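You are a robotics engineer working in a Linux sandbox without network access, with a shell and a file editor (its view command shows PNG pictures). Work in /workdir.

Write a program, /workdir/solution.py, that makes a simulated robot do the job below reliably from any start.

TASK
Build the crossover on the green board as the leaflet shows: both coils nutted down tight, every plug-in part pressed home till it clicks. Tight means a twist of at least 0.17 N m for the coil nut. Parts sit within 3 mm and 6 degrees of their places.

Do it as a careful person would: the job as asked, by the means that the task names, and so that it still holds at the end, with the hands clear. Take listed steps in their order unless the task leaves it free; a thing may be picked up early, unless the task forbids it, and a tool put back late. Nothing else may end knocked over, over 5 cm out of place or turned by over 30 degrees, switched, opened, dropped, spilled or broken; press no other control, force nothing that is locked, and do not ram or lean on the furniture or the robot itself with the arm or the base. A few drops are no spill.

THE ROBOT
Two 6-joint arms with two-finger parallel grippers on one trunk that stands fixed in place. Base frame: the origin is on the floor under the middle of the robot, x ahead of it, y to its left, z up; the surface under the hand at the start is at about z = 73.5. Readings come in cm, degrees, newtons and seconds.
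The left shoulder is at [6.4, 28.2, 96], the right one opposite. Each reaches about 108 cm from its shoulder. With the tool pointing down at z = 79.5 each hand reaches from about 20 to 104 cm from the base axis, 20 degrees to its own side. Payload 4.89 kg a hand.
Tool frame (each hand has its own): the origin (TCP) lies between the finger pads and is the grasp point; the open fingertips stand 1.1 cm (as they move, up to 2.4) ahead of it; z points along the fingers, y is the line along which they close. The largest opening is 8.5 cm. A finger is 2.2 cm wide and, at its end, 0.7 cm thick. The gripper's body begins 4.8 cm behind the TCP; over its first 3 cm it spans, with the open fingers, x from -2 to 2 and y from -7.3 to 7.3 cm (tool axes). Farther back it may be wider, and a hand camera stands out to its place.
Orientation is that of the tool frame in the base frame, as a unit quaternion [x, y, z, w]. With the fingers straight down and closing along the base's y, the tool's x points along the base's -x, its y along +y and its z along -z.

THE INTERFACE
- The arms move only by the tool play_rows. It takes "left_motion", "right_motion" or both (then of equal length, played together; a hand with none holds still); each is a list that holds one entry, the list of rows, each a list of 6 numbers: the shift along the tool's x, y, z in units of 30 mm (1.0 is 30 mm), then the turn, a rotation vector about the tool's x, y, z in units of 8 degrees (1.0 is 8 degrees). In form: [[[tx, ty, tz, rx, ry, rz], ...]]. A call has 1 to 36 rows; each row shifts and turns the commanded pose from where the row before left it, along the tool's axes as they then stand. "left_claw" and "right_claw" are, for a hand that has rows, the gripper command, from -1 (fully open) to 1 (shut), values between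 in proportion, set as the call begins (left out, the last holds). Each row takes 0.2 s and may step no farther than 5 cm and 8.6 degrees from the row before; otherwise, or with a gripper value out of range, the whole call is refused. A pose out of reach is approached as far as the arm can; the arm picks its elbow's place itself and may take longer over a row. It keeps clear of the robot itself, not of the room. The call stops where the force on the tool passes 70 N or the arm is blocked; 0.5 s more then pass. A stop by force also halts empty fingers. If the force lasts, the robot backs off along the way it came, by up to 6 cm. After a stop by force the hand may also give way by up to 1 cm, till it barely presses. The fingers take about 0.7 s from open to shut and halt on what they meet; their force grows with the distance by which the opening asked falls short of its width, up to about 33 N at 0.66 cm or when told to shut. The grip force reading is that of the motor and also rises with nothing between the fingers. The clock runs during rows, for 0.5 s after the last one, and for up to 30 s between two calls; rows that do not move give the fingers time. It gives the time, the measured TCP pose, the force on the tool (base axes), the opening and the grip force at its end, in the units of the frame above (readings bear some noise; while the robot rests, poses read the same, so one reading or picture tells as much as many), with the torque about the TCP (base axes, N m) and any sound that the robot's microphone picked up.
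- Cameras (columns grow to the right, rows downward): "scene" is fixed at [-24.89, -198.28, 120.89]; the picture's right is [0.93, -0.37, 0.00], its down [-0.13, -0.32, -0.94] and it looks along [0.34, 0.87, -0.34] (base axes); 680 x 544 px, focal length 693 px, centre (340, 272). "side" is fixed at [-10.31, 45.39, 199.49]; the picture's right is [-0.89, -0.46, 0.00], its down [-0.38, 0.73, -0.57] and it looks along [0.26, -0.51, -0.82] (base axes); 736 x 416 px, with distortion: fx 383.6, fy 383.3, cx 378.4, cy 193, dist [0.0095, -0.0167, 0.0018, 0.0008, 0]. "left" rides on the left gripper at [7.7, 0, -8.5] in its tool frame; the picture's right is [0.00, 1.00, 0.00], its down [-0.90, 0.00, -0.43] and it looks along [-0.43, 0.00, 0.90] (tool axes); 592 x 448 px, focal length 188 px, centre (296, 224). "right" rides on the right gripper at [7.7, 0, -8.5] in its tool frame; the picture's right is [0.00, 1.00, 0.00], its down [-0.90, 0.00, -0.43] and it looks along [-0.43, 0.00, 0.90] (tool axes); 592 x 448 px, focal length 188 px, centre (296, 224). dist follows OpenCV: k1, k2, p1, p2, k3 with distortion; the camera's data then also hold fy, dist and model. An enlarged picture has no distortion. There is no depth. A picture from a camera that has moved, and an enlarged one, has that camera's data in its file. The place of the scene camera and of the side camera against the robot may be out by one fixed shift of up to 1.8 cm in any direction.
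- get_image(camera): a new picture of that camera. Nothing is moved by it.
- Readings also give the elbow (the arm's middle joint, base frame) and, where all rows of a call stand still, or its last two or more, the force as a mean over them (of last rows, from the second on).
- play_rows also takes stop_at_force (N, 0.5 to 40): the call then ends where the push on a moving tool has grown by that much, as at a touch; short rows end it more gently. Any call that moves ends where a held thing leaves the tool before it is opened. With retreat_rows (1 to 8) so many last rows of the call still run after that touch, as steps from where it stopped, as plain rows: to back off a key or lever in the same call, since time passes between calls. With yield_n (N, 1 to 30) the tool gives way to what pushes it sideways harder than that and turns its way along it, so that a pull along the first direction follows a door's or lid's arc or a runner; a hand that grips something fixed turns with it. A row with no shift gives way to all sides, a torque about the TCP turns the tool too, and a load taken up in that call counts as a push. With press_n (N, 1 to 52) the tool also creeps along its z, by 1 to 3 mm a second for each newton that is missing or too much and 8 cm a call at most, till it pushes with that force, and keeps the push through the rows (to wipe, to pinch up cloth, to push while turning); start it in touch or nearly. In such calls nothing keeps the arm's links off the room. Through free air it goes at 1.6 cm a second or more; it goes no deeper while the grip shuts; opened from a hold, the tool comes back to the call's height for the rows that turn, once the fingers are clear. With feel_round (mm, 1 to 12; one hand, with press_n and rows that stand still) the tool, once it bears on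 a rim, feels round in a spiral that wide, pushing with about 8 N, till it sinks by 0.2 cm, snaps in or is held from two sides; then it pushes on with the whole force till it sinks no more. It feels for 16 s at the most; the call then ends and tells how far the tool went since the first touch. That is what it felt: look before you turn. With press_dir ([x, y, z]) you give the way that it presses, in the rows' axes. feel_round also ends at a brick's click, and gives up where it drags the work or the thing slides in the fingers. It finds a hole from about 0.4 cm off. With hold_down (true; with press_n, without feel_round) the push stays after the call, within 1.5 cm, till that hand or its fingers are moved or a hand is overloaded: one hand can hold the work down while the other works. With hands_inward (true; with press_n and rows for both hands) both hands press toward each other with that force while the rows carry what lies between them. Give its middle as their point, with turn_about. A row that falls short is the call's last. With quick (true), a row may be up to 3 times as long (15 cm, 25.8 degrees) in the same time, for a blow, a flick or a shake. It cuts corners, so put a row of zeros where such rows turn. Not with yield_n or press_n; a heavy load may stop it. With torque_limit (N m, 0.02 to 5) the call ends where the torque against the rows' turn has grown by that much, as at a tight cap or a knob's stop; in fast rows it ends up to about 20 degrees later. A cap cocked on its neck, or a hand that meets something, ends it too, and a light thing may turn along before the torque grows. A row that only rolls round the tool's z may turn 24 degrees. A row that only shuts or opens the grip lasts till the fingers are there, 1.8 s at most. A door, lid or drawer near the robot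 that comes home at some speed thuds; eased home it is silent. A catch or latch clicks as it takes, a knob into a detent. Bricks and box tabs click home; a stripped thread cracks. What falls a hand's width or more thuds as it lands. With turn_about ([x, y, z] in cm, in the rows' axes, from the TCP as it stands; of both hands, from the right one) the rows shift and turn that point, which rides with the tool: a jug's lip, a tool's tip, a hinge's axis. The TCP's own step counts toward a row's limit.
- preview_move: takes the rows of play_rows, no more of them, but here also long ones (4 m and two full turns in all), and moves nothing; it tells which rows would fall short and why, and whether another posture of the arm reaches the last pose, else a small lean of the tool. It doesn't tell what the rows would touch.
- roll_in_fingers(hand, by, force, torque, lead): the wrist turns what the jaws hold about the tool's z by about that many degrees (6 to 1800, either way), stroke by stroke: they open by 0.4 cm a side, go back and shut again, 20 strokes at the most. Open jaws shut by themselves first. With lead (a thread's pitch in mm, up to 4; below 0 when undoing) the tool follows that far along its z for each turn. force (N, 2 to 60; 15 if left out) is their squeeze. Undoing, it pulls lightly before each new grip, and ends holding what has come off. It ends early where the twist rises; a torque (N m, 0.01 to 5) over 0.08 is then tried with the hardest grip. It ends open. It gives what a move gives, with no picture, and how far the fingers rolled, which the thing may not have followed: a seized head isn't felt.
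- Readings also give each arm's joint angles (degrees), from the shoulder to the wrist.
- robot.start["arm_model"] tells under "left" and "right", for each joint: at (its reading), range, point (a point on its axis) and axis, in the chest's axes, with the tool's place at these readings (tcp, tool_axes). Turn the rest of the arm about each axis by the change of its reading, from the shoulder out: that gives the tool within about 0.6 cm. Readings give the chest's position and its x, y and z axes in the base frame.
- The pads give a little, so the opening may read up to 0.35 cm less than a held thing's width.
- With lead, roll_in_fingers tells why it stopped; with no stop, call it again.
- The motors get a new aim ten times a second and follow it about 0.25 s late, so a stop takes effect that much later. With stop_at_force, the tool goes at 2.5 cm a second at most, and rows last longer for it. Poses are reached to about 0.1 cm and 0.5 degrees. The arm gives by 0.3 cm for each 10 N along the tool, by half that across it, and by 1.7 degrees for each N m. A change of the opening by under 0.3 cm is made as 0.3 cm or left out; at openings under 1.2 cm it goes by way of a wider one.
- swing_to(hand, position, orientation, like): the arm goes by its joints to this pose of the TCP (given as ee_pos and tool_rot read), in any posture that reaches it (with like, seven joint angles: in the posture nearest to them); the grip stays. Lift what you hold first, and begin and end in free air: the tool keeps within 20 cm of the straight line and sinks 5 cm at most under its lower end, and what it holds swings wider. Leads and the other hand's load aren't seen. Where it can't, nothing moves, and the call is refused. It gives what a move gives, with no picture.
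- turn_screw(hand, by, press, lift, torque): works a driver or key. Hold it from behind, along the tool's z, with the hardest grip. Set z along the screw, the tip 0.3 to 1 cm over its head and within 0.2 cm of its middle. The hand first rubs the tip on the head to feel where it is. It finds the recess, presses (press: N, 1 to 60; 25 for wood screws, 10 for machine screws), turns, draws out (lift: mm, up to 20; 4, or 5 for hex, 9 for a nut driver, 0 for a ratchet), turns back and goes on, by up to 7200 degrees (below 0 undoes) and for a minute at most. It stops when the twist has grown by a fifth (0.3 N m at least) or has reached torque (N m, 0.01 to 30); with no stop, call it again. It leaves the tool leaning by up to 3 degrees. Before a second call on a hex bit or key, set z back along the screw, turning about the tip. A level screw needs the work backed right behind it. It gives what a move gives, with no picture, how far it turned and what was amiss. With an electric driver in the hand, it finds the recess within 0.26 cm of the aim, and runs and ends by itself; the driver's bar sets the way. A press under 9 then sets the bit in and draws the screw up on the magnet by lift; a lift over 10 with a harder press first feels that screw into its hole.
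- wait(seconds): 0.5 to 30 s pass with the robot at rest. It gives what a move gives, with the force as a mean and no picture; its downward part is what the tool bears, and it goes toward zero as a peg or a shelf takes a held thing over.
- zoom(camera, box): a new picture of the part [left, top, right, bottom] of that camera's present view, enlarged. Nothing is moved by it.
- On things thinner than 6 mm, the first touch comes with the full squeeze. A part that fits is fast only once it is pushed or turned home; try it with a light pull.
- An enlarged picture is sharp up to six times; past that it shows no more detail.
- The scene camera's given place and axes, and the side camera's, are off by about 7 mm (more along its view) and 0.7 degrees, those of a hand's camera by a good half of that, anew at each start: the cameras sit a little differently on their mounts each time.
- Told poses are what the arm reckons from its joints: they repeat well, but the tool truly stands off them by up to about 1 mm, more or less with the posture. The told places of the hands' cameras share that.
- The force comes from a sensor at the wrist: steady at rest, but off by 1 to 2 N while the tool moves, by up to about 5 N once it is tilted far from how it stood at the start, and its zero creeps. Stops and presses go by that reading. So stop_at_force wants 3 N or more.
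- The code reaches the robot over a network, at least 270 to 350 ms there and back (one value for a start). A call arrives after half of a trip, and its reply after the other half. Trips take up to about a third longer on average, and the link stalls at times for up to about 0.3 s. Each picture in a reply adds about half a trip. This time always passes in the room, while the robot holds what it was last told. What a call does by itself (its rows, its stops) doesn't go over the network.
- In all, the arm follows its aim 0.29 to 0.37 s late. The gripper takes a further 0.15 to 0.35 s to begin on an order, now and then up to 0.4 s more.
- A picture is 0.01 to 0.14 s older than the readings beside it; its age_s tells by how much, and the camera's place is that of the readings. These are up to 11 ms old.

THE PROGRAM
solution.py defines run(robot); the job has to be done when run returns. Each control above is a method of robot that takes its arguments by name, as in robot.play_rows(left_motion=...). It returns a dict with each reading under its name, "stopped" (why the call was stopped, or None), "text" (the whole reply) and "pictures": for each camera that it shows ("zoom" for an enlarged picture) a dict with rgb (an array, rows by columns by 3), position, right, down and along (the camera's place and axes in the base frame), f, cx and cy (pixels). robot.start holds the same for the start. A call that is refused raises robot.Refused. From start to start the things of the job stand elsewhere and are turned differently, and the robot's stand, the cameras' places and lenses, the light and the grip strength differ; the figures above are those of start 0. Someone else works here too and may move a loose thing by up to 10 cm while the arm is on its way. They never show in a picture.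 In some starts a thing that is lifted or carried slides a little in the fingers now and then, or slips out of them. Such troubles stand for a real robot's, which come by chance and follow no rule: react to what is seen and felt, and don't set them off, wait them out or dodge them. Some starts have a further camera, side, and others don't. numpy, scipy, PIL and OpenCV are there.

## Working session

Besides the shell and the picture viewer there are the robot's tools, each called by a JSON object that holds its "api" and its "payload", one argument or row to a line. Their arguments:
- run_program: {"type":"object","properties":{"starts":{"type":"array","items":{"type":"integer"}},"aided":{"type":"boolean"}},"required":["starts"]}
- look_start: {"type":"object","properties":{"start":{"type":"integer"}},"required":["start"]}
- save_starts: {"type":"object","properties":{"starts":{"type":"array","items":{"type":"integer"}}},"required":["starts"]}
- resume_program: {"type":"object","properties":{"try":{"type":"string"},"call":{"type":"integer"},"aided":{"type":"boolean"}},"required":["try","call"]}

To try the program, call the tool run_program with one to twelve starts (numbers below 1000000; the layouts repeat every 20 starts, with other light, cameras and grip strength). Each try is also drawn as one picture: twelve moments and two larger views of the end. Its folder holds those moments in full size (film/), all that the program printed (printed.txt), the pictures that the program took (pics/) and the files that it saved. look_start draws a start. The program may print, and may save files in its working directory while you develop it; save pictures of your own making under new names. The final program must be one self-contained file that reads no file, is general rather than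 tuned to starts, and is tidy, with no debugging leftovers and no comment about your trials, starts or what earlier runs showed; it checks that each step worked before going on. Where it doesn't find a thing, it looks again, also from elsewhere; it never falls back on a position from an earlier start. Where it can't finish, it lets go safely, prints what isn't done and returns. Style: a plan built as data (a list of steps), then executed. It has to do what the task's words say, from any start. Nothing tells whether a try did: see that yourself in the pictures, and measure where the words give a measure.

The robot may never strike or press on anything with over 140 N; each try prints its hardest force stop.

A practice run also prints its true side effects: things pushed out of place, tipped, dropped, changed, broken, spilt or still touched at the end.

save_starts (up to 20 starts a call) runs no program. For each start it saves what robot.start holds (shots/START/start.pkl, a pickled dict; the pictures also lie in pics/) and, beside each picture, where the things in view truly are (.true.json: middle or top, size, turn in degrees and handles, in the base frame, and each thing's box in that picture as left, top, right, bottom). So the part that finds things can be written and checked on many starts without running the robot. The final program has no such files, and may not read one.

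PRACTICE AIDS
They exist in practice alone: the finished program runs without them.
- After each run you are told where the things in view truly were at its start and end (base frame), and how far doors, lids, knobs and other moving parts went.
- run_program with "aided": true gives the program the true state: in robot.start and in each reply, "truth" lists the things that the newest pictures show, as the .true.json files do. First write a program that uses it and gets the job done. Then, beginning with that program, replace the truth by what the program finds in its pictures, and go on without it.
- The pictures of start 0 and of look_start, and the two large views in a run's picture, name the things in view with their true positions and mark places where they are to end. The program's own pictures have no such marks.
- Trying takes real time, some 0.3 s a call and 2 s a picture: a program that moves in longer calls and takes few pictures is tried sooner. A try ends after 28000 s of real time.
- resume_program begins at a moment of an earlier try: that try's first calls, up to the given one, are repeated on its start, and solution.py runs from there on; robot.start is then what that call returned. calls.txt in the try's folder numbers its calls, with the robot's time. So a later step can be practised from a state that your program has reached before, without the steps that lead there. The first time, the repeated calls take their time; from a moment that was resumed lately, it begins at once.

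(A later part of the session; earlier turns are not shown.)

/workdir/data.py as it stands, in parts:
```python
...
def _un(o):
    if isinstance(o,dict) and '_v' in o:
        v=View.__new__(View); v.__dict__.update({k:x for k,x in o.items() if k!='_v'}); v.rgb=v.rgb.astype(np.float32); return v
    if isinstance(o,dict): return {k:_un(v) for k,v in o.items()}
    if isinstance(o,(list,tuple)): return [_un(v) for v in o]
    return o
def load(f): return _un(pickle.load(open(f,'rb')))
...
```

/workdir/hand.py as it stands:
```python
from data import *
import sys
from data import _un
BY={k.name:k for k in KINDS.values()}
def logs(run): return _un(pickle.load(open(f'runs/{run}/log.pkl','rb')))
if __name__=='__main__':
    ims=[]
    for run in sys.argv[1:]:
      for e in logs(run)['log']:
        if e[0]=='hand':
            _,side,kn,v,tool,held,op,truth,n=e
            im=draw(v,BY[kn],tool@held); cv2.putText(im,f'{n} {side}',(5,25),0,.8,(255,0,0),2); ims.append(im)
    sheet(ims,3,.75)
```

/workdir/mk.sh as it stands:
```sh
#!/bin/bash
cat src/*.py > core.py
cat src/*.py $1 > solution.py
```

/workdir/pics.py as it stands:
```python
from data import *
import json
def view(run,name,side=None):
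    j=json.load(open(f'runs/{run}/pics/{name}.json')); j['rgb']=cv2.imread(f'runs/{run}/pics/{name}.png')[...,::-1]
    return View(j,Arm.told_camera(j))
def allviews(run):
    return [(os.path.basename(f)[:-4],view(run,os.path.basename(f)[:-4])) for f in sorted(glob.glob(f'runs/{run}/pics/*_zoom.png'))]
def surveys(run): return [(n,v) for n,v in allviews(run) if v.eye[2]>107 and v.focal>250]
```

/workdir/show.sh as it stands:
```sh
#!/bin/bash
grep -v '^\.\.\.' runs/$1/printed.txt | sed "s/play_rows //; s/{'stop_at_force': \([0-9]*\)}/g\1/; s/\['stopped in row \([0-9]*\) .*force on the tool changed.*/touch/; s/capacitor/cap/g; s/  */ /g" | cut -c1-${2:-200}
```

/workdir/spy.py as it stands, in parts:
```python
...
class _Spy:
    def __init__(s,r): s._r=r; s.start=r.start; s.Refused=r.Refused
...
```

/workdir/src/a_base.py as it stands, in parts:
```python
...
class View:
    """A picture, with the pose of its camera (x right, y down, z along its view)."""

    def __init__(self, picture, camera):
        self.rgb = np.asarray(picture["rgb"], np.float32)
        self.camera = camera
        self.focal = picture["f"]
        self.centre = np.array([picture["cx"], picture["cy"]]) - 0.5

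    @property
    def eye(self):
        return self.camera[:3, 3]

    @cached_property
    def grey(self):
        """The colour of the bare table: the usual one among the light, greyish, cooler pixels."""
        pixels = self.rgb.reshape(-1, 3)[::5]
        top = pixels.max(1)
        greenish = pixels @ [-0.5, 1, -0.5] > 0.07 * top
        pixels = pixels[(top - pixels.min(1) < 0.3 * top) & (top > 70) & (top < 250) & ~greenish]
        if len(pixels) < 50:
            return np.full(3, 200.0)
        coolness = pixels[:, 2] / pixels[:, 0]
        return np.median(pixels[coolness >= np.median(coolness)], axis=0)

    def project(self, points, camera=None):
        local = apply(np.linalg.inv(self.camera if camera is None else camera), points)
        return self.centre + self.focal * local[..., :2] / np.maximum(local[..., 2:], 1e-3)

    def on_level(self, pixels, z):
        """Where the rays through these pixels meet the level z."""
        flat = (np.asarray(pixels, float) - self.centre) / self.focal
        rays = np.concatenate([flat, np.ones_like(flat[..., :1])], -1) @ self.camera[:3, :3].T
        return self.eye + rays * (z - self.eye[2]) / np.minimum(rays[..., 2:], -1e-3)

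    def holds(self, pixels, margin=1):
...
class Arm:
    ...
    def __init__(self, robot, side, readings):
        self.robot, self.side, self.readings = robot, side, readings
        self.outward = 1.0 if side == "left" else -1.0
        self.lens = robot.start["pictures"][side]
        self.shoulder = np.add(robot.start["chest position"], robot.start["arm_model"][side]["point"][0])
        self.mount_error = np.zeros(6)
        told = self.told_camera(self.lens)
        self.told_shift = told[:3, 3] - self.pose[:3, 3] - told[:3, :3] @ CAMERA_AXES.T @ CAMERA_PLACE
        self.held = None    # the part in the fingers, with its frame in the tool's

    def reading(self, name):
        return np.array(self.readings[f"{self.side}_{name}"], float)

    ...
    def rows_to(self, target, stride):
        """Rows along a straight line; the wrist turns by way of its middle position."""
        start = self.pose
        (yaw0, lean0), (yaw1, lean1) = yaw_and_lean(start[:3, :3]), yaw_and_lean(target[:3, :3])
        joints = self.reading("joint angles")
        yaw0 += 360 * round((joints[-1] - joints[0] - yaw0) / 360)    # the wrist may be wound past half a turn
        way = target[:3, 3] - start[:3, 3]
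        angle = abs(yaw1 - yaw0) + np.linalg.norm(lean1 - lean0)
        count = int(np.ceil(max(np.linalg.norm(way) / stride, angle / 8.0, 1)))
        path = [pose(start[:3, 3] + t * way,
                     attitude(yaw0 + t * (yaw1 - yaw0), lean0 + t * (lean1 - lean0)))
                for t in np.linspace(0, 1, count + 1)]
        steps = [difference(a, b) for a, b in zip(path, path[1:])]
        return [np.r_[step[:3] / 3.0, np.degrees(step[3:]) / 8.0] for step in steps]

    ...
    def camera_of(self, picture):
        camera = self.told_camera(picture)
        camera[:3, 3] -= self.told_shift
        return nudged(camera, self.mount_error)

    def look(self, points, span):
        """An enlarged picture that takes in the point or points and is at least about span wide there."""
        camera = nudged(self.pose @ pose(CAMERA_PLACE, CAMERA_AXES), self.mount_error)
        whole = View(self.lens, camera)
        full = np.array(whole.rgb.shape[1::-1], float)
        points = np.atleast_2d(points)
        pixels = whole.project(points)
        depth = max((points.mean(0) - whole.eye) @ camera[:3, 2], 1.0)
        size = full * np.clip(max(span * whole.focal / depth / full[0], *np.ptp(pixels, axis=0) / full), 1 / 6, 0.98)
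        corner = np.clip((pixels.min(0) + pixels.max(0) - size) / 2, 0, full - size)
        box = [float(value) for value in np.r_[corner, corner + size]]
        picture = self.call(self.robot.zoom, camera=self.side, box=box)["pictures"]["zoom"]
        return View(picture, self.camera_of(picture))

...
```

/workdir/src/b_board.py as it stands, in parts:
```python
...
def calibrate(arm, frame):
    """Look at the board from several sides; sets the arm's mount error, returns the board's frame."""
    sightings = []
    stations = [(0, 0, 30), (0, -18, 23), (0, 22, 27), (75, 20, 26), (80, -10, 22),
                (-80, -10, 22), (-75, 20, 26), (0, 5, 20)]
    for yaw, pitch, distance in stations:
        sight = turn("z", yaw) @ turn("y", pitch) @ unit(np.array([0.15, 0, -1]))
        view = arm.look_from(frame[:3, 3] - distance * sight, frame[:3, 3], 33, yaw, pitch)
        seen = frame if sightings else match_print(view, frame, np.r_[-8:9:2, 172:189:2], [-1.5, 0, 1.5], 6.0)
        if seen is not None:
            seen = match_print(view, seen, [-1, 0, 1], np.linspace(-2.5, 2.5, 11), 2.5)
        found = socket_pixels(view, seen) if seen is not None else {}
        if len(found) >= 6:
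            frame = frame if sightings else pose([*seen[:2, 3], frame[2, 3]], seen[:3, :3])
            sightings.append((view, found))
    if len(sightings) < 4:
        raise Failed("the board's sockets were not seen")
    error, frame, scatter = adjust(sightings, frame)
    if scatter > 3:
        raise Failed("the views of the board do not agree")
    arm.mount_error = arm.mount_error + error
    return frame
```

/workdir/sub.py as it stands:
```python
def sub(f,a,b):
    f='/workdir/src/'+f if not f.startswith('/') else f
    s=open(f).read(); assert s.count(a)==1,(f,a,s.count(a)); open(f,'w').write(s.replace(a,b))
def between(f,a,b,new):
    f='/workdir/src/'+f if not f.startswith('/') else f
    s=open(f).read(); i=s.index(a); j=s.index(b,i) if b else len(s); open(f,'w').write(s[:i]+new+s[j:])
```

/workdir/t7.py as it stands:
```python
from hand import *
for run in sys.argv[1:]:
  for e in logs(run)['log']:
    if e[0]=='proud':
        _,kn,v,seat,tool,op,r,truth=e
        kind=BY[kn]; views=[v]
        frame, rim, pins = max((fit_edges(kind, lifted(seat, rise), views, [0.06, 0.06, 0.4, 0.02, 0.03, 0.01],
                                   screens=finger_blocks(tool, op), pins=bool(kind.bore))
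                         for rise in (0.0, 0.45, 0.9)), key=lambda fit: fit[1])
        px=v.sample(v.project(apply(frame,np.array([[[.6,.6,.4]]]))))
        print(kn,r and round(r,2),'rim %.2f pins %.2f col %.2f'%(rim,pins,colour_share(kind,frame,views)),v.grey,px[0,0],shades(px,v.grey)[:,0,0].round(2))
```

View /workdir/runs/015_start3/film.png

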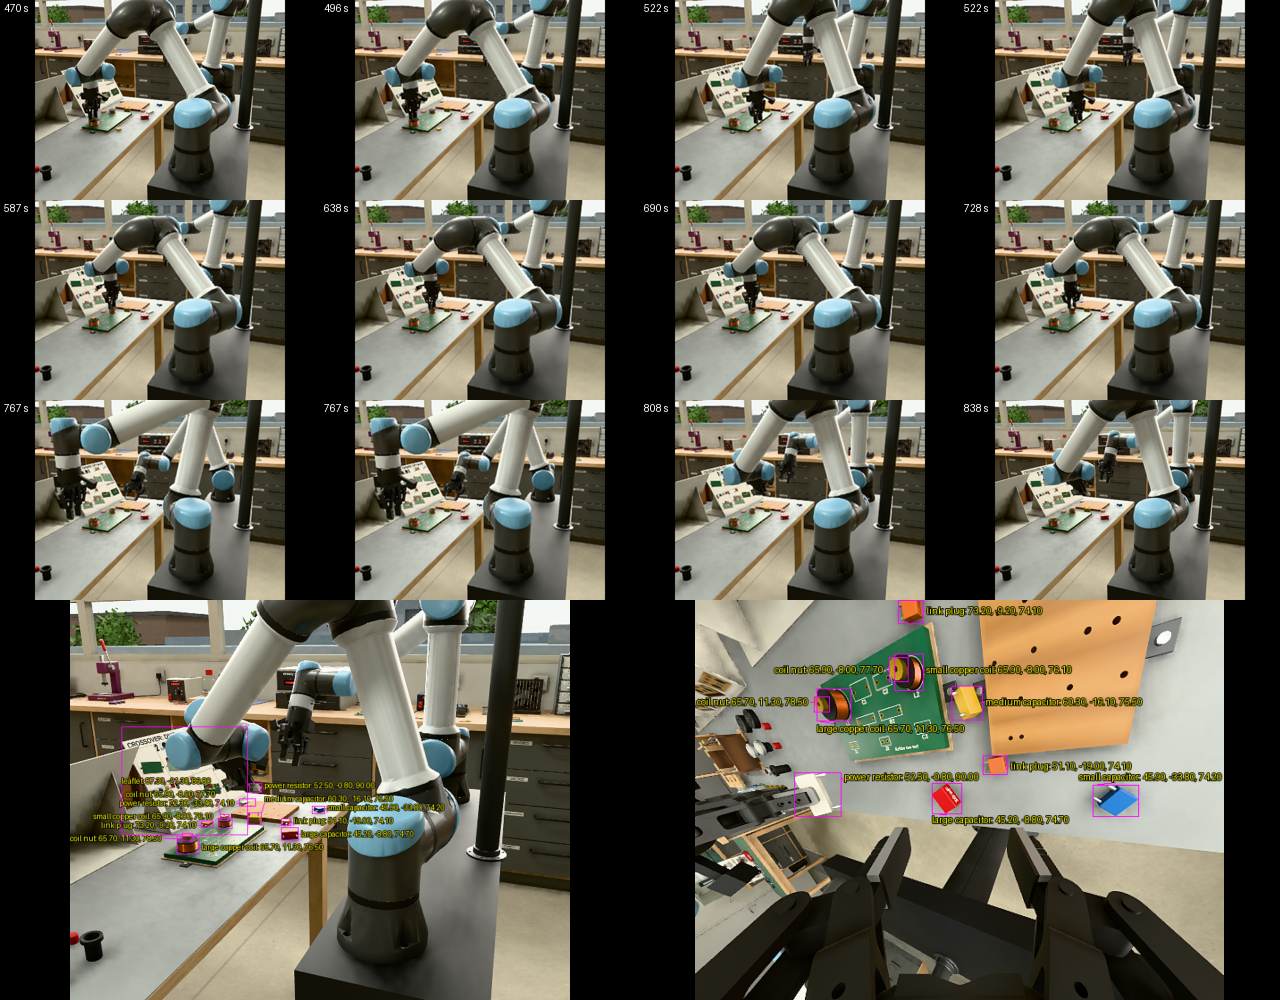

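```bash
cd /workdir && python - <<'E'
import pickle
for n in (3,0,7):
    s=pickle.load(open(f'shots/{n}/start.pkl','rb'))
    for side in ('left','right'):
        m=s['arm_model'][side]; print(side,m['at'],m['axis'][0],m['axis'][-1],m['range'][-1],s[side+'_tool_rot'])
E
grep -n "" runs/015_start3/calls.txt | sed -n '245,275p' | tr '\n' ' '
```

```text
left [18.92, 13.12, 0.0, 97.49, 110.64, 89.99, 18.92] [0.0, 0.0, -1.0] [-0.0005, 0.0003, 1.0] [-175.0, 175.0] [0.0, 1.0, 0.0, 0.0]
right [-14.16, -1.64, 0.0, 98.22, 96.58, 89.99, -14.14] [0.0, 0.0, 1.0] [0.0, 0.0001, -1.0] [-175.0, 175.0] [0.0, 1.0, 0.0, 0.0]
left [-1.5, -1.69, 0.0, 104.39, 102.68, 90.03, -1.42] [0.0, 0.0, -1.0] [0.0003, -0.0005, 1.0] [-175.0, 175.0] [-0.001, 1.0, 0.0, 0.0]
right [7.1, 19.45, 0.0, 82.01, 101.5, 89.98, 7.15] [0.0, 0.0, 1.0] [0.0005, 0.0004, -1.0] [-175.0, 175.0] [0.0, 1.0, 0.0, 0.0]
left [-4.64, 8.39, 0.0, 97.1, 105.53, 90.18, -4.72] [0.0, 0.0, -1.0] [-0.0005, -0.0033, 1.0] [-175.0, 175.0] [0.001, 1.0, 0.002, 0.0]
right [8.12, 7.97, 0.0, 92.37, 100.37, 90.03, 7.99] [0.0, 0.0, 1.0] [0.0005, -0.0004, -1.0] [-175.0, 175.0] [-0.001, 1.0, 0.0, 0.0]
245:245 735.9 s play_rows 246:246 737.5 s play_rows 247:247 739.0 s play_rows 248:248 740.8 s play_rows 249:249 741.2 s zoom 250:250 743.0 s play_rows 251:251 747.3 s play_rows 252:252 750.2 s play_rows 253:253 751.8 s play_rows 254:254 752.1 s zoom 255:255 753.8 s play_rows 256:256 756.1 s play_rows 257:257 758.5 s play_rows 258:258 760.3 s play_rows 259:259 762.2 s play_rows 260:260 767.2 s play_rows 261:261 768.5 s play_rows 262:262 772.5 s play_rows 263:263 772.8 s zoom 264:264 773.4 s zoom 265:265 774.9 s play_rows 266:266 777.2 s play_rows 267:267 778.9 s play_rows 268:268 780.5 s play_rows 269:269 782.3 s play_rows 270:270 783.8 s play_rows 271:271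 787.1 s play_rows 272:272 788.3 s play_rows 273:273 789.5 s play_rows 274:274 790.7 s play_rows 275:275 791.9 s play_rows 
```

```bash
cd /workdir && python - <<'E'
from sub import *
sub('a_base.py','''        joints = self.reading("joint angles")
        yaw0 += 360 * round((joints[-1] - joints[0] - yaw0) / 360)    # the wrist may be wound past half a turn
''','''        joints = self.outward * self.reading("joint angles")
        yaw0 += 360 * round((joints[-1] - joints[0] - yaw0) / 360)    # the wrist may be wound past half a turn
''')
E
./mk.sh spy.py; python -c "import solution"
```

```text
(no output)
```

{"api": "run_program", "payload": {
  "starts": [18],
  "aided": true
}}

```text
start 18: the program ran to its end; ended at 1553 s after 620 calls; force stops 0; side effects: none; picture: runs/016_start18/film.png
truly, at the start (base frame, cm): large copper coil middle [55.6, 24.1, 74.9], turned -77.0 degrees; small copper coil middle [83.3, 48.5, 74.5], turned 111.0 degrees; large capacitor middle [84.0, -29.9, 74.7], turned 95.0 degrees; medium capacitor middle [65.1, -34.6, 74.4], turned 116.0 degrees; small capacitor middle [62.9, 0.3, 74.5], turned 5.0 degrees; power resistor middle [62.0, 6.9, 74.4], turned -172.0 degrees; power resistor middle [58.5, -23.2, 74.1], turned 14.0 degrees; link plug middle [82.2, 1.6, 74.1], turned 79.0 degrees; link plug middle [82.6, -14.9, 74.1], turned 161.0 degrees; coil nut middle [66.6, 32.0, 74.1], turned 4.0 degrees; coil nut middle [56.9, 38.1, 74.1], turned 164.0 degrees; control knob middle [72.5, 58.5, 74.3], turned -90.0 degrees; bass port middle [65.0, 61.0, 75.7], turned -90.0 degrees; control knob middle [78.5, 58.5, 74.3], turned -90.0 degrees; diffuser chart middle [101.1, 28.0, 86.8], turned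 90.0 degrees
truly, at the end (base frame, cm): large copper coil middle [75.7, 16.4, 76.5], turned -76.0 degrees; small copper coil middle [75.9, -3.0, 76.1], turned 111.0 degrees; large capacitor middle [84.0, -29.9, 74.7], turned 95.0 degrees; medium capacitor middle [65.1, -34.6, 74.4], turned 116.0 degrees; small capacitor middle [62.9, 0.3, 74.5], turned 5.0 degrees; power resistor middle [71.9, 10.4, 75.6], turned 90.0 degrees; power resistor middle [71.9, 3.6, 75.6], turned -90.0 degrees; link plug middle [82.2, 1.6, 74.1], turned 79.0 degrees; link plug middle [82.6, -14.9, 74.1], turned 161.0 degrees; coil nut middle [75.7, 16.3, 78.5], turned -26.0 degrees; coil nut middle [75.9, -3.0, 77.7], turned 124.0 degrees; bass port middle [65.0, 61.0, 75.7], turned -90.0 degrees; brass thumb nut middle [57.7, 73.8, 74.1], turned -90.0 degrees; small tweeter middle [65.0, 69.0, 74.7], turned -90.0 degrees; control knob middle [72.5, 58.5, 74.3], turned -90.0 degrees; full range driver middle [73.0, 66.5, 75.1], turned -90.0 degrees
02 play_rows left {'press_n': 24} [71.89, 3.64, 78.21] F [-7.1, 3.4, 23.5] w 1.28 ['heard: snap']
  #506 proud None err [-0.02  0.01  0.04] yaw -0 tilt 0/0
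  #506 try_step FAILED: it is not seen in its seat
The resistor for R2: it is not seen in its seat.
#507 STEP resistor R2 try 4 t=1316.0 cpu=113 real=1526
  #510 proud 0.01 err [-0.02  0.01  0.04] yaw -0 tilt 0/0
  #511 proud 0.0 err [-0.02  0.01  0.04] yaw -0 tilt 0/0
   #514 play_rows left {'press_n': 32} [71.87, 3.65, 79.48] F [-9.0, 4.9, 32.1] w 0.0 []
  #518 proud None err [-0.02  0.01  0.04] yaw -0 tilt 0/0
  #518 try_step FAILED: it is not seen in its seat
The resistor for R2: it is not seen in its seat.
#519 STEP resistor R2 try 5 t=1336.6 cpu=114 real=1550
  #522 proud None err [-0.02  0.01  0.04] yaw -0 tilt 0/0
  #522 search ['resistor']
  #534 locate resistor [71.87  3.6  76.05] mark 0.00 err [ 0.02 -0.    0.94] yaw 0 tilt 174/0
  #548 locate resistor [ 89.24 -36.69  76.03] mark 0.21 err [ 17.41 -39.79   0.41] yaw -29 tilt 88/0
  #559 locate resistor [71.85  3.62 76.13] mark 0.00 err [0.   0.02 1.03] yaw -0 tilt 174/0
  #563 try_step FAILED: no resistor was found
The resistor for R2: no resistor was found.
#563 STEP resistor R2 try 6 t=1428.2 cpu=134 real=1650
  #566 proud None err [-0.02  0.01  0.04] yaw -0 tilt 0/0
  #566 search ['resistor']
  #578 locate resistor [71.87  3.6  76.02] mark 0.00 err [0.02 0.   0.92] yaw -0 tilt 174/0
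  #592 locate resistor [ 87.75 -34.92  73.95] mark 0.33 err [ 15.37 -38.48  -1.78] yaw -6 tilt 74/0
  #603 locate resistor [71.82  3.6  76.17] mark 0.00 err [-0.03  0.    1.07] yaw 0 tilt 174/0
  #607 try_step FAILED: no resistor was found
The resistor for R2: no resistor was found.
#607 STEP resistor R2 try 7 t=1525.8 cpu=156 real=1756
  #610 proud 0.08 err [-0.02  0.01  0.04] yaw -0 tilt 0/0
  #611 proud 0.11 err [-0.02  0.01  0.04] yaw -0 tilt 0/0
   #613 play_rows left {'stop_at_force': 4} [71.9, 3.63, 79.5] F [0.1, 0.1, 0.2] w 0.0 ['stopped in row 12 (left hand): the force on the tool changed by as muc']
   #614 play_rows left {'press_n': 32} [71.9, 3.62, 79.49] F [-8.8, 4.6, 31.8] w 0.0 []
  #618 proud None err [-0.02  0.01  0.04] yaw -0 tilt 0/0
  #618 try_step FAILED: it is not seen in its seat
The resistor for R2: it is not seen in its seat.
Giving up: 8 tries at one step failed.
Not done: resistor on R2, small capacitor on C3, medium capacitor on C2, large capacitor on C1, link plug on J1, link plug on J2
calls 620 pics 201 real 1783 11:11:13 11:40:55
```

```bash
cd /workdir && ./show.sh 016_start18 170 | head -130; python t7.py 016_start18 | grep resistor | cut -c1-150
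```

```text
 cal [14, 14, 14, 14, 13, 12, 13, 14] [ 0.19 0.13 -0.79] [ 0.29 -0.35 0.44] [72.48 7. 75.14] -0.02 0.58
 cal [14, 14, 14, 13, 10, 12, 13, 14] [ 0.23 0.14 -0.05] [ 0.22 0.35 -0.01] [72.52 6.99 75.01] -0.02 0.6
 #40 search ['link plug', 'link plug', 'large cap', 'medium cap', 'small cap', 'resistor', 'resistor', 'coil nut', 'coil nut', 'small coil', 'large coil']
 #48 locate resistor [ 58.69 -23.65 74.04] mark 0.89 err [ 0.07 0.03 -0.06] yaw 0 tilt 90/90
 #54 locate medium cap [ 65.62 -34.35 74.26] mark 0.89 err [ 0.07 0.03 -0.14] yaw -0 tilt 90/90
 #60 locate link plug [ 82.77 -14.44 74.02] mark 0.91 err [ 0.01 -0.01 -0.09] yaw 0 tilt 89/90
 #66 locate large cap [ 84.58 -29.92 74.6 ] mark 0.86 err [ 0.08 -0.06 -0.1 ] yaw -0 tilt 90/90
 #72 locate resistor [ 88.58 -24.04 74.6 ] mark 0.30 err [30.56 -0.89 0.63] yaw 69 tilt 105/90
 #78 locate resistor [ 87.79 -34.9 73.89] mark 0.33 err [ 28.81 -11.65 -0.36] yaw 70 tilt 73/90
 #86 locate small cap [63.01 -0.21 74.39] mark 0.88 err [ 0.07 -0.01 -0.1 ] yaw -0 tilt 91/89
 #92 locate link plug [82.67 1.5 74.06] mark 0.92 err [-0.02 -0. -0.04] yaw -0 tilt 91/90
 #98 locate resistor [61.97 7.44 74.27] mark 0.89 err [ 0.04 0.05 -0.13] yaw -0 tilt 90/91
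 #107 locate coil nut [56.86 38.08 74.38] mark 0.92 err [-0.04 -0.02 0.08] yaw 0 tilt 1/0
 #113 locate coil nut [66.57 31.97 74.39] mark 0.95 err [-0.02 -0.03 0.09] yaw 0 tilt 0/0
 #119 locate large coil [55.6 24.08 74.92] mark 0.94 err [ 0. -0.02 0.02] yaw 0 tilt 0/0
 #127 locate small coil [83.27 48.5 74.52] mark 0.95 err [-0.03 -0. 0.02] yaw 0 tilt 0/0
#127 STEP large coil L1 try 0 t=230.1 cpu=41 real=249
 #127 pick left large coil [55.6 24.08 74.92] w 5.4 open 6.6 yaw/lean -0.0 [ 0. -0. 0.]
 #138 in hand left views 1 rim 0.95 at [0.03 0. 1.02] before err [ 0.01 0.02 -0.01] yaw 0 tilt 0/0 | fit err [-0.01 0.02 -0.05] yaw 0 tilt 0/0
 #140 left {'stop_at_force': 4.5} [75.74, 16.37, 77.53] F [0.3, 0.3, -1.7] w 5.25 touch
 #140 lower_in left 0.02
 #143 proud 0.01 err [-0.02 -0.1 0.04] yaw 0 tilt 0/0
#143 STEP small coil L2 try 0 t=261.1 cpu=42 real=278
 #143 pick left small coil [83.27 48.5 74.52] w 4.0 open 5.2 yaw/lean -0.0 [ 0. -0. 0.]
 #155 in hand left views 1 rim 0.92 at [ 0.05 -0.02 1.53] before err [0.02 0.04 0.03] yaw 0 tilt 0/0 | fit err [-0.01 0.01 -0. ] yaw 0 tilt 1/0
 #157 left {'stop_at_force': 4.5} [75.91, -3.02, 77.63] F [-0.5, 0.4, 0.5] w 3.9 touch
 #157 lower_in left -0.00
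 #160 proud 0.04 err [-0.02 0. 0.04] yaw 0 tilt 0/0
#160 STEP coil nut L1 try 0 t=294.7 cpu=42 real=309
 #160 pick left coil nut [66.57 31.97 74.39] w 2.43 open 3.6 yaw/lean 0.0 [-0. -0. 0.]
 #172 in hand left views 1 rim 0.96 at [ 0.01 -0.01 1.79] before err [-0.01 0.04 0.03] yaw 0 tilt 0/1 | fit err [-0.02 0.04 0.04] yaw 0 tilt 1/1
 #174 left {'stop_at_force': 4.5} [75.67, 16.31, 81.21] F [0.5, 0.3, 0.2] w 2.5 touch
 #174 lower_in left 0.63
 #176 proud 0.64 err [-0.02 0. -0.51] yaw 0 tilt 0/0
 #178 roll_in_fingers left {'by': 720, 'force': 20, 'torque': 0.21, 'lead': 1.0} [75.68, 16.25, 81.11] F [0.4, -0.1, -0.3] w 3.81 ['fingers rolled: 720.0', 'strokes: 6']
 #179 proud 0.46 err [-0.02 0. -0.31] yaw 0 tilt 0/0
 #181 roll_in_fingers left {'by': 720, 'force': 20, 'torque': 0.21, 'lead': 1.0} [75.71, 16.28, 80.88] F [0.3, 0.0, -0.2] w 3.78 ['fingers rolled: 720.0', 'strokes: 6']
 #182 proud 0.24 err [-0.02 0. -0.11] yaw 0 tilt 0/0
 #184 roll_in_fingers left {'by': 720, 'force': 20, 'torque': 0.21, 'lead': 1.0} [75.7, 16.31, 80.71] F [0.1, 0.0, -0.4] w 3.78 ['fingers rolled: 720.0', 'strokes: 6']
 #185 proud 0.03 err [-0.02 0. 0.09] yaw 0 tilt 0/0
 #187 roll_in_fingers left {'by': 720, 'force': 20, 'torque': 0.21, 'lead': 1.0} [75.55, 16.27, 80.83] F [-0.6, 0.4, -0.1] w 3.71 ['fingers rolled: 38.0', 'strokes: 2', '
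 #188 proud 0.06 err [-0.02 0. 0.09] yaw 0 tilt 0/0
 #204 nip_up 0.31 yaw -55
 #207 proud 0.07 err [-0.02 0. 0.09] yaw 0 tilt 0/0
#207 STEP coil nut L2 try 0 t=542.4 cpu=43 real=609
 #207 pick left coil nut [56.86 38.08 74.38] w 2.43 open 3.6 yaw/lean 0.0 [-0. -0. 0.]
 #219 in hand left views 1 rim 0.91 at [-0.12 -0. 1.8 ] before err [-0.13 -0. 0.05] yaw 0 tilt 0/1 | fit err [-0.06 -0. 0.08] yaw 0 tilt 1/1
 #221 left {'stop_at_force': 4.5} [75.8, -2.99, 80.42] F [0.1, 0.2, 0.1] w 2.3 touch
 #221 lower_in left 0.60
 #223 proud 0.63 err [-0.02 0. -0.51] yaw 0 tilt 0/0
 #226 roll_in_fingers left {'by': 720, 'force': 20, 'torque': 0.21, 'lead': 1.0} [75.86, -2.98, 80.27] F [-0.5, 0.2, -0.3] w 3.52 ['fingers rolled: 720.0', 'strokes: 6']
 #227 proud 0.46 err [-0.02 0. -0.31] yaw 0 tilt 0/0
 #229 roll_in_fingers left {'by': 720, 'force': 20, 'torque': 0.21, 'lead': 1.0} [75.89, -3.01, 80.1] F [-0.6, -0.1, -0.4] w 3.52 ['fingers rolled: 720.0', 'strokes: 6']
 #230 proud 0.25 err [-0.02 0. -0.11] yaw 0 tilt 0/0
 #232 roll_in_fingers left {'by': 720, 'force': 20, 'torque': 0.21, 'lead': 1.0} [75.89, -3.02, 80.05] F [-0.3, -0.1, -0.3] w 3.52 ['fingers rolled: 720.0', 'strokes: 6']
 #233 proud 0.06 err [-0.02 0. 0.09] yaw 0 tilt 0/0
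 #236 roll_in_fingers left {'by': 720, 'force': 20, 'torque': 0.21, 'lead': 1.0} [75.88, -2.98, 80.0] F [-0.4, -0.3, -0.4] w 3.52 ['fingers rolled: 7.0', 'strokes: 2', 's
 #237 proud 0.02 err [-0.02 0. 0.09] yaw 0 tilt 0/0
 #249 nip_up 0.30 yaw -39
 #252 proud 0.06 err [-0.02 0. 0.09] yaw 0 tilt 0/0
#252 STEP resistor R1 try 0 t=777.6 cpu=43 real=878
 #252 pick right resistor [61.97 7.44 74.27] w 2.0 open 3.2 yaw/lean 8.0 [-0. -0. 0.]
 #262 put_down right
 #267 search ['resistor']
 #276 locate resistor [56.61 6.96 74.04] mark 0.87 err [ 0.01 -0.04 -0.06] yaw -0 tilt 90/90
 #276 pick right resistor [56.61 6.96 74.04] w 5.2 open 6.4 yaw/lean 90.0 [-0. -0. 0.]
 #284 hand_over
 #289 in hand right views 2 rim 0.80 at [-0.59 -0. 1.69] before err [ 0.01 0.1 -0.11] yaw 0 tilt 45/45 | fit err [ 0.01 -0.02 -0.1 ] yaw 0 tilt 44/45
 #299 in hand left views 1 rim 0.86 at [ 0.12 -0.01 1.89] before err [-0.01 0. -0.05] yaw -0 tilt 0/1 | fit err [-0.02 0.07 0.1 ] yaw -0 tilt 1/1
 #301 left {'stop_at_force': 4.5} [71.91, 10.33, 78.23] F [0.4, -0.1, 0.7] w 1.28 touch
 #301 lower_in left 0.05
 #302 left {'press_n': 24} [71.88, 10.31, 78.08] F [-7.1, 3.3, 25.2] w 1.28 ['heard: snap']
 #306 proud 0.22 err [-0.02 0.01 0.04] yaw -0 tilt 0/0
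#306 STEP resistor R2 try 0 t=888.5 cpu=49 real=1001
 #306 pick right resistor [ 58.69 -23.65 74.04] w 5.2 open 6.4 yaw/lean -76.0 [ 0. -0. 0.]
 #316 hand_over
 #320 in hand right views 2 rim 0.76 at [-0.58 -0.01 1.96] before err [ 0.01 0.14 -0.13] yaw 1 tilt 45/44 | fit err [ 0.02 -0.04 -0.1 ] yaw 0 tilt 43/44
 #330 in hand left views 1 rim 0.86 at [ 0.11 -0.01 1.97] before err [-0.01 -0.06 -0. ] yaw 0 tilt 0/1 | fit err [-0.02 -0.01 0.06] yaw 0 tilt 0/1
 #332 lower_in left 0.01
 #333 left {'press_n': 24} [71.89, 3.49, 78.04] F [-7.2, 3.2, 24.7] w 1.28 ['heard: snap']
 #337 proud None err [-0.02 0.01 0.04] yaw -0 tilt 0/0
 #337 try_step FAILED: it is not seen in its seat
The resistor for R2: it is not seen in its seat.
#338 STEP resistor R2 try 1 t=961.2 cpu=50 real=1094
 #341 proud 0.06 err [-0.02 0.01 0.04] yaw -0 tilt 0/0
 #342 proud 0.04 err [-0.02 0.01 0.04] yaw -0 tilt 0/0
 #345 left {'press_n': 32} [71.87, 3.63, 79.47] F [-9.1, 3.9, 30.6] w 0.0 []
 #349 proud None err [-0.02 0.01 0.04] yaw -0 tilt 0/0
 #349 try_step FAILED: it is not seen in its seat
The resistor for R2: it is not seen in its seat.
#350 STEP resistor R2 try 2 t=980.6 cpu=50 real=1121
 #353 proud None err [-0.02 0.01 0.04] yaw -0 tilt 0/0
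 #353 search ['resistor']
 #365 locate resistor [71.88 3.58 76. ] mark 0.00 err [ 0.03 -0.01 0.89] yaw -0 tilt 174/0
 #371 locate resistor [ 89.49 -17.46 73.68] mark 0.32 err [ 18.06 -21.1 -1.75] yaw -5 tilt 109/0
 #385 locate resistor [ 87.77 -34.88 73.89] mark 0.33 err [ 15.39 -38.43 -1.84] yaw -5 tilt 75/0
 #391 locate resistor [ 89.12 -15.03 75.44] mark 0.38 err [ 17.08 -18.94 0.21] yaw -0 tilt 137/0
 #402 locate resistor [71.83 3.61 76.17] mark 0.00 err [-0.02 0.01 1.07] yaw -0 tilt 174/0
 #406 try_step FAILED: no resistor was found
The resistor for R2: no resistor was found.
#406 STEP resistor R2 try 3 t=1096.5 cpu=79 real=1276
 #409 proud None err [-0.02 0.01 0.04] yaw -0 tilt 0/0
 #409 search ['resistor']
 #421 locate resistor [71.89 3.6 76.01] mark 0.00 err [0.04 0. 0.9 ] yaw -0 tilt 174/0
 #435 locate resistor [ 87.81 -34.89 73.76] mark 0.34 err [ 15.44 -38.44 -1.98] yaw -6 tilt 73/0
 #443 locate resistor [71.88 3.59 76.02] mark 0.00 err [ 0.03 -0.01 0.92] yaw 0 tilt 174/0
 #452 locate resistor [71.83 3.62 76.15] mark 0.67 err [-0.02 0.03 1.04] yaw -0 tilt 174/0
 #452 pick right resistor [71.83 3.62 76.15] w 1.3 open 2.5 yaw/lean 90.0 [-1. 6. 0.]
 #460 right {} [72.43, 3.45, 80.74] F [-0.1, -0.2, -0.5] w 1.31 ['heard: pop']
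 #461 put_down right
 #464 right g4 [55.68, 4.99, 78.24] F [-0.6, 0.4, 2.0] w 1.31 touch
 #466 search ['resistor']
 #475 locate resistor [57.23 7.89 74.05] mark 0.84 err [ 0.06 -0.01 -0.07] yaw -0 tilt 88/90
 #475 pick right resistor [57.23 7.89 74.05] w 5.2 open 6.4 yaw/lean -87.0 [ 2. 0. -0.]
 #483 hand_over
 #488 in hand right views 2 rim 0.87 at [ 0.72 -0.02 1.71] before err [-0.03 0.16 -0.03] yaw -0 tilt 45/47 | fit err [-0.05 0.11 0.03] yaw 0 tilt 43/47
 #499 in hand left views 1 rim 0.85 at [-0.01 0. 2.06] before err [0.03 0.08 0.07] yaw 0 tilt 0/1 | fit err [0.03 0.07 0.05] yaw 0 tilt 1/1
 #501 left {'stop_at_force': 4.5} [71.9, 3.59, 78.37] F [0.2, 0.0, 0.8] w 1.28 touch
 #501 lower_in left 0.20
 #502 left {'press_n': 24} [71.89, 3.64, 78.21] F [-7.1, 3.4, 23.5] w 1.28 ['heard: snap']
 #506 proud None err [-0.02 0.01 0.04] yaw -0 tilt 0/0
 #506 try_step FAILED: it is not seen in its seat
The resistor for R2: it is not seen in its seat.
#507 STEP resistor R2 try 4 t=1316.0 cpu=113 real=1526
 #510 proud 0.01 err [-0.02 0.01 0.04] yaw -0 tilt 0/0
 #511 proud 0.0 err [-0.02 0.01 0.04] yaw -0 tilt 0/0
 #514 left {'press_n': 32} [71.87, 3.65, 79.48] F [-9.0, 4.9, 32.1] w 0.0 []
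 #518 proud None err [-0.02 0.01 0.04] yaw -0 tilt 0/0
 #518 try_step FAILED: it is not seen in its seat
The resistor for R2: it is not seen in its seat.
resistor 0.22 rim 0.76 pins 0.00 col 0.00 [227. 226. 203.] [206.09766 204.57031 181.     ] [4.991e+01 2.000e-02 9.100e-01]
resistor None rim 0.72 pins 0.00 col 0.00 [232. 232. 207.] [233.48535 232.3291  209.09375] [2.7439e+02 1.0000e-02 1.0100e+00]
resistor 0.06 rim 0.84 pins 0.00 col 0.01 [232. 232. 210.] [205.70312 204.73438 181.20312] [4.946e+01 3.000e-02 8.900e-01]
resistor 0.04 rim 0.82 pins 0.00 col 0.01 [233. 233. 210.] [206.75   206.1123 183.6377] [4.724e+01 1.000e-02 8.900e-01]
resistor None rim 0.69 pins 0.00 col 0.00 [237. 236. 213.] [216.60938 214.78125 189.54688] [5.034e+01 3.000e-02 9.100e-01]
resistor None rim 0.66 pins 0.00 col 0.00 [244. 244. 219.] [237.25    234.49414 209.49414] [16.95  0.02  0.97]
resistor None rim 0.73 pins 0.00 col 0.01 [240. 240. 217.] [230.9375  229.15234 204.28125] [3.86e+01 2.00e-02 9.60e-01]
resistor None rim 0.74 pins 0.00 col 0.01 [233. 234. 211.] [216.25   215.9375 192.25  ] [4.126e+01 2.000e-02 9.300e-01]
resistor 0.01 rim 0.76 pins 0.00 col 0.00 [241. 241. 216.] [240.13281 238.95312 212.95312] [3.205e+01 1.000e-02 1.000e+00]
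resistor 0.0 rim 0.80 pins 0.00 col 0.00 [238. 238. 214.] [228.28906 227.45312 202.28906] [4.486e+01 1.000e-02 9.600e-01]
resistor None rim 0.70 pins 0.00 col 0.01 [228. 228. 206.] [218.45312 216.04688 193.5    ] [2.633e+01 2.000e-02 9.600e-01]
resistor None rim 0.66 pins 0.00 col 0.00 [241. 240. 216.] [241.13281 239.34375 213.42188] [4.421e+01 1.000e-02 1.000e+00]
resistor None rim 0.73 pins 0.00 col 0.01 [226. 226. 204.] [200.25    199.25    176.34375] [4.773e+01 2.000e-02 8.900e-01]
resistor 0.08 rim 0.78 pins 0.00 col 0.00 [236. 236. 211.] [233.25    233.25    205.96875] [6.0e+01 1.0e-02 9.9e-01]
resistor 0.11 rim 0.78 pins 0.00 col 0.02 [234. 235. 212.] [215.8086 214.5625 190.875 ] [3.473e+01 2.000e-02 9.200e-01]
resistor None rim 0.70 pins 0.00 col 0.01 [233. 232. 208.] [228.91699 226.95898 202.90625] [2.378e+01 1.000e-02 9.800e-01]
```

```bash
cd /workdir && python - <<'E'
from sub import *
sub('a_base.py','''    def __init__(self, picture, camera):
        self.rgb = np.asarray(picture["rgb"], np.float32)
        self.camera = camera
''','''    def __init__(self, picture, camera, usual_grey=None):
        self.rgb = np.asarray(picture["rgb"], np.float32)
        self.camera, self.usual_grey = camera, usual_grey
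''')
between('a_base.py','    @cached_property\n    def grey','    def project','''    @cached_property
    def grey(self):
        """The colour of the bare table: that of the light, greyish, cooler pixels, if any table shows."""
        pixels = self.rgb.reshape(-1, 3)[::5]
        top = pixels.max(1)
        greenish = pixels @ [-0.5, 1, -0.5] > 0.07 * top
        pixels = pixels[(top - pixels.min(1) < 0.3 * top) & (top > 70) & (top < 250) & ~greenish]
        usual = np.full(3, 170.0) if self.usual_grey is None else self.usual_grey
        if len(pixels) < 50:
            return usual
        coolness = pixels[:, 2] / pixels[:, 0]
        grey = np.median(pixels[coolness >= np.median(coolness)], axis=0)
        return grey if self.usual_grey is None or np.ptp(np.log(grey / usual)) < 0.04 else usual

''')
sub('a_base.py','''        self.mount_error = np.zeros(6)
''','''        self.mount_error = np.zeros(6)
        self.usual_grey = None
''')
sub('a_base.py','return View(picture, self.camera_of(picture))','return View(picture, self.camera_of(picture), self.usual_grey)')
sub('b_board.py','''    arm.mount_error = arm.mount_error + error
''','''    arm.mount_error = arm.mount_error + error
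    arm.usual_grey = np.median([view.grey for view, _ in sightings], axis=0)
''')
sub('b_board.py',"sets the arm's mount error, returns","gauges the arm's camera and returns")
E
sed -i 's/v=View.__new__(View); /v=View.__new__(View); v.usual_grey=None; /' data.py
./mk.sh spy.py
cat > t8.py <<'E'
from pics import *
np.set_printoptions(precision=3,suppress=True,linewidth=200)
for run in ['009_start0','010_start2','011_start3','012_start3','016_start18']:
    vs=allviews(run)
    L=np.median([v.grey for n,v in vs[1:9]],0); R=np.median([v.grey for n,v in vs[9:17]],0)
    print(run,L,R)
    print(' cal spread',[round(float(np.ptp(np.log(v.grey/L))),3) for n,v in vs[1:9]],[round(float(np.ptp(np.log(v.grey/R))),3) for n,v in vs[9:17]])
    print(' '.join('%d:%.0f/%d'%(int(n[:3]),100*min(np.ptp(np.log(v.grey/L)),np.ptp(np.log(v.grey/R))),v.grey.mean()) for n,v in vs[17:110]))
E
python t8.py
```

```text
009_start0 [163.  172.  171.5] [144.5 157.5 163. ]
 cal spread [0.005, 0.007, 0.005, 0.002, 0.003, 0.004, 0.005, 0.003] [0.002, 0.008, 0.009, 0.0, 0.002, 0.003, 0.005, 0.004]
48:0/150 51:2/183 53:2/198 56:0/181 58:1/208 60:0/222 63:1/188 65:0/181 67:1/227 70:1/193 72:1/163 74:0/218 77:1/178 79:1/175 81:0/222 84:1/153 86:2/159 88:1/197 91:0/156 93:1/141 96:1/128 98:1/163 101:1/171 103:0/183 105:1/193 108:0/194 110:0/200 112:0/204 116:1/162 118:0/166 120:0/176 123:0/187 125:0/136 127:1/158 129:0/167 132:1/179 134:0/178 136:1/186 138:0/190 141:0/179 143:0/184 145:1/177 147:0/197 150:0/192 152:0/209 155:1/161 164:1/147 176:1/139 185:1/164 197:0/147 206:1/169 228:0/174
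010_start2 [192.5 193.  193.5] [169. 179. 184.]
 cal spread [0.003, 0.005, 0.01, 0.005, 0.005, 0.005, 0.01, 0.005] [0.022, 0.024, 0.003, 0.003, 0.005, 0.0, 0.0, 0.003]
48:0/189 51:1/199 53:1/199 56:2/185 58:2/172 60:1/217 63:1/214 66:1/211 68:1/236 71:2/207 73:2/190 75:1/233 78:1/184 81:1/181 83:1/186 85:1/196 88:1/189 90:1/209 92:1/199 95:1/153 97:1/157 99:1/167 102:1/155 104:2/135 106:3/150 110:1/144 120:1/162 121:3/182 134:6/137 146:5/148 156:0/151 157:3/181 168:4/145 179:4/181 189:2/175 190:4/174 202:2/198 217:1/165 227:2/164 228:4/195 239:1/211 250:1/187 260:1/177 261:4/181 272:2/164 282:0/157 292:4/167 293:3/183 306:0/213 308:1/203 310:0/202 312:1/221 315:1/180 325:0/180 326:3/181 337:1/204 347:2/214 357:3/180 358:3/192 369:1/218
011_start3 [159.5 163.5 153.5] [170.5 178.  168.5]
 cal spread [0.001, 0.005, 0.008, 0.004, 0.012, 0.012, 0.013, 0.001] [0.006, 0.008, 0.012, 0.006, 0.006, 0.001, 0.006, 0.008]
48:1/174 51:1/181 53:1/199 56:1/183 58:0/175 60:1/206 63:1/169 66:1/160 68:1/173 70:1/167 73:2/186 75:1/178 77:2/190 80:1/170 82:2/144 84:1/175 88:1/154 90:1/160 93:1/134 95:1/136 97:1/140 101:1/206 103:3/190 106:3/218 108:2/213 110:1/192 112:1/213 115:1/209 117:1/195 121:1/158 123:2/124 125:1/151 128:1/158 130:1/157 132:1/170 136:0/177 138:0/169 140:1/179 143:1/203 146:1/199 158:0/177 159:1/173 170:9/144 181:1/189 184:1/139 186:1/148 188:0/170 190:1/175 194:1/153 196:1/179 198:1/127 200:0/126 202:1/137 206:1/188 208:1/191 210:1/198 212:1/210 214:1/207 217:1/198 219:1/209 221:1/217 224:1/199 234:1/162 235:1/166 247:7/188 249:0/168 263:3/205 273:1/177 274:1/156 285:1/156 298:1/156 312:1/187 314:1/196 316:1/204 318:1/211 321:1/175 331:1/184 332:0/164 343:1/143 345:1/160 357:2/177 368:1/163 369:0/170 380:1/158 394:1/160 409:1/193 411:1/200 413:1/185 415:2/196 419:1/197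 428:1/156 429:1/165 440:1/162
012_start3 [159.5 163.5 153.5] [171. 178. 169.]
 cal spread [0.001, 0.006, 0.008, 0.01, 0.018, 0.005, 0.013, 0.001] [0.006, 0.006, 0.012, 0.012, 0.006, 0.004, 0.006, 0.008]
48:1/180 51:1/185 53:1/206 56:3/198 58:3/197 60:3/226 63:0/182 65:1/173 67:1/204 70:1/179 72:0/188 74:0/216 77:1/193 79:1/189 81:1/214 84:1/162 86:1/150 88:0/166 91:1/175 93:1/154 96:0/157 98:1/170 100:1/191 103:1/176 105:1/193 109:1/163 111:1/161 113:1/166 116:1/164 118:1/161 120:1/179 122:1/184 125:0/141 127:1/150 129:1/154 131:1/164 134:1/176 136:1/171 138:1/174 141:1/151 151:1/151 156:1/160 161:1/154 170:0/179 176:2/144 180:1/140 189:1/150 193:1/161 201:0/149 205:1/152 209:0/147 214:1/165 216:1/146 221:1/152 222:0/160 228:1/149 231:1/154 235:0/151 236:0/147 239:0/159 241:1/144 246:1/161 254:1/176 261:0/146 266:1/172 272:2/143 273:3/143
016_start18 [166.5 172.  161.5] [158.5 158.5 148. ]
 cal spread [0.002, 0.007, 0.006, 0.005, 0.002, 0.002, 0.002, 0.002] [0.0, 0.003, 0.003, 0.005, 0.013, 0.004, 0.004, 0.0]
49:1/168 52:1/172 54:1/172 57:2/175 59:1/178 61:1/207 64:1/192 67:1/183 69:1/211 72:1/145 74:0/138 76:1/154 79:2/147 81:2/141 83:2/166 86:0/141 88:0/127 90:1/154 93:1/178 95:1/174 97:1/186 100:2/157 102:2/139 105:2/158 107:1/194 109:1/147 112:0/143 114:0/158 116:1/137 118:1/143 121:1/167 125:1/162 127:1/148 129:0/176 131:0/165 134:2/137 136:1/160 138:1/165 140:1/155 142:0/158 145:1/190 147:1/164 149:0/132 151:0/134 153:0/154 157:1/153 166:1/157 172:1/158 176:0/145 185:1/179 191:2/158 195:0/152 204:1/168 208:0/159 212:1/156 216:1/154 220:1/162 223:0/153 243:1/162 248:0/160 256:1/169 260:1/166 265:1/173 269:1/174 273:1/167 277:1/188 293:1/169 298:1/120 311:1/142 314:1/161 316:1/165 318:1/175 321:1/146 330:1/129 331:0/181 342:3/198 349:4/218 354:1/198 363:0/133 364:0/184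 374:3/211 382:5/223 386:3/224 387:4/225 394:4/228 398:4/235 402:1/174 404:1/165 406:7/210 408:8/212 411:6/209 413:1/128 415:0/128
```

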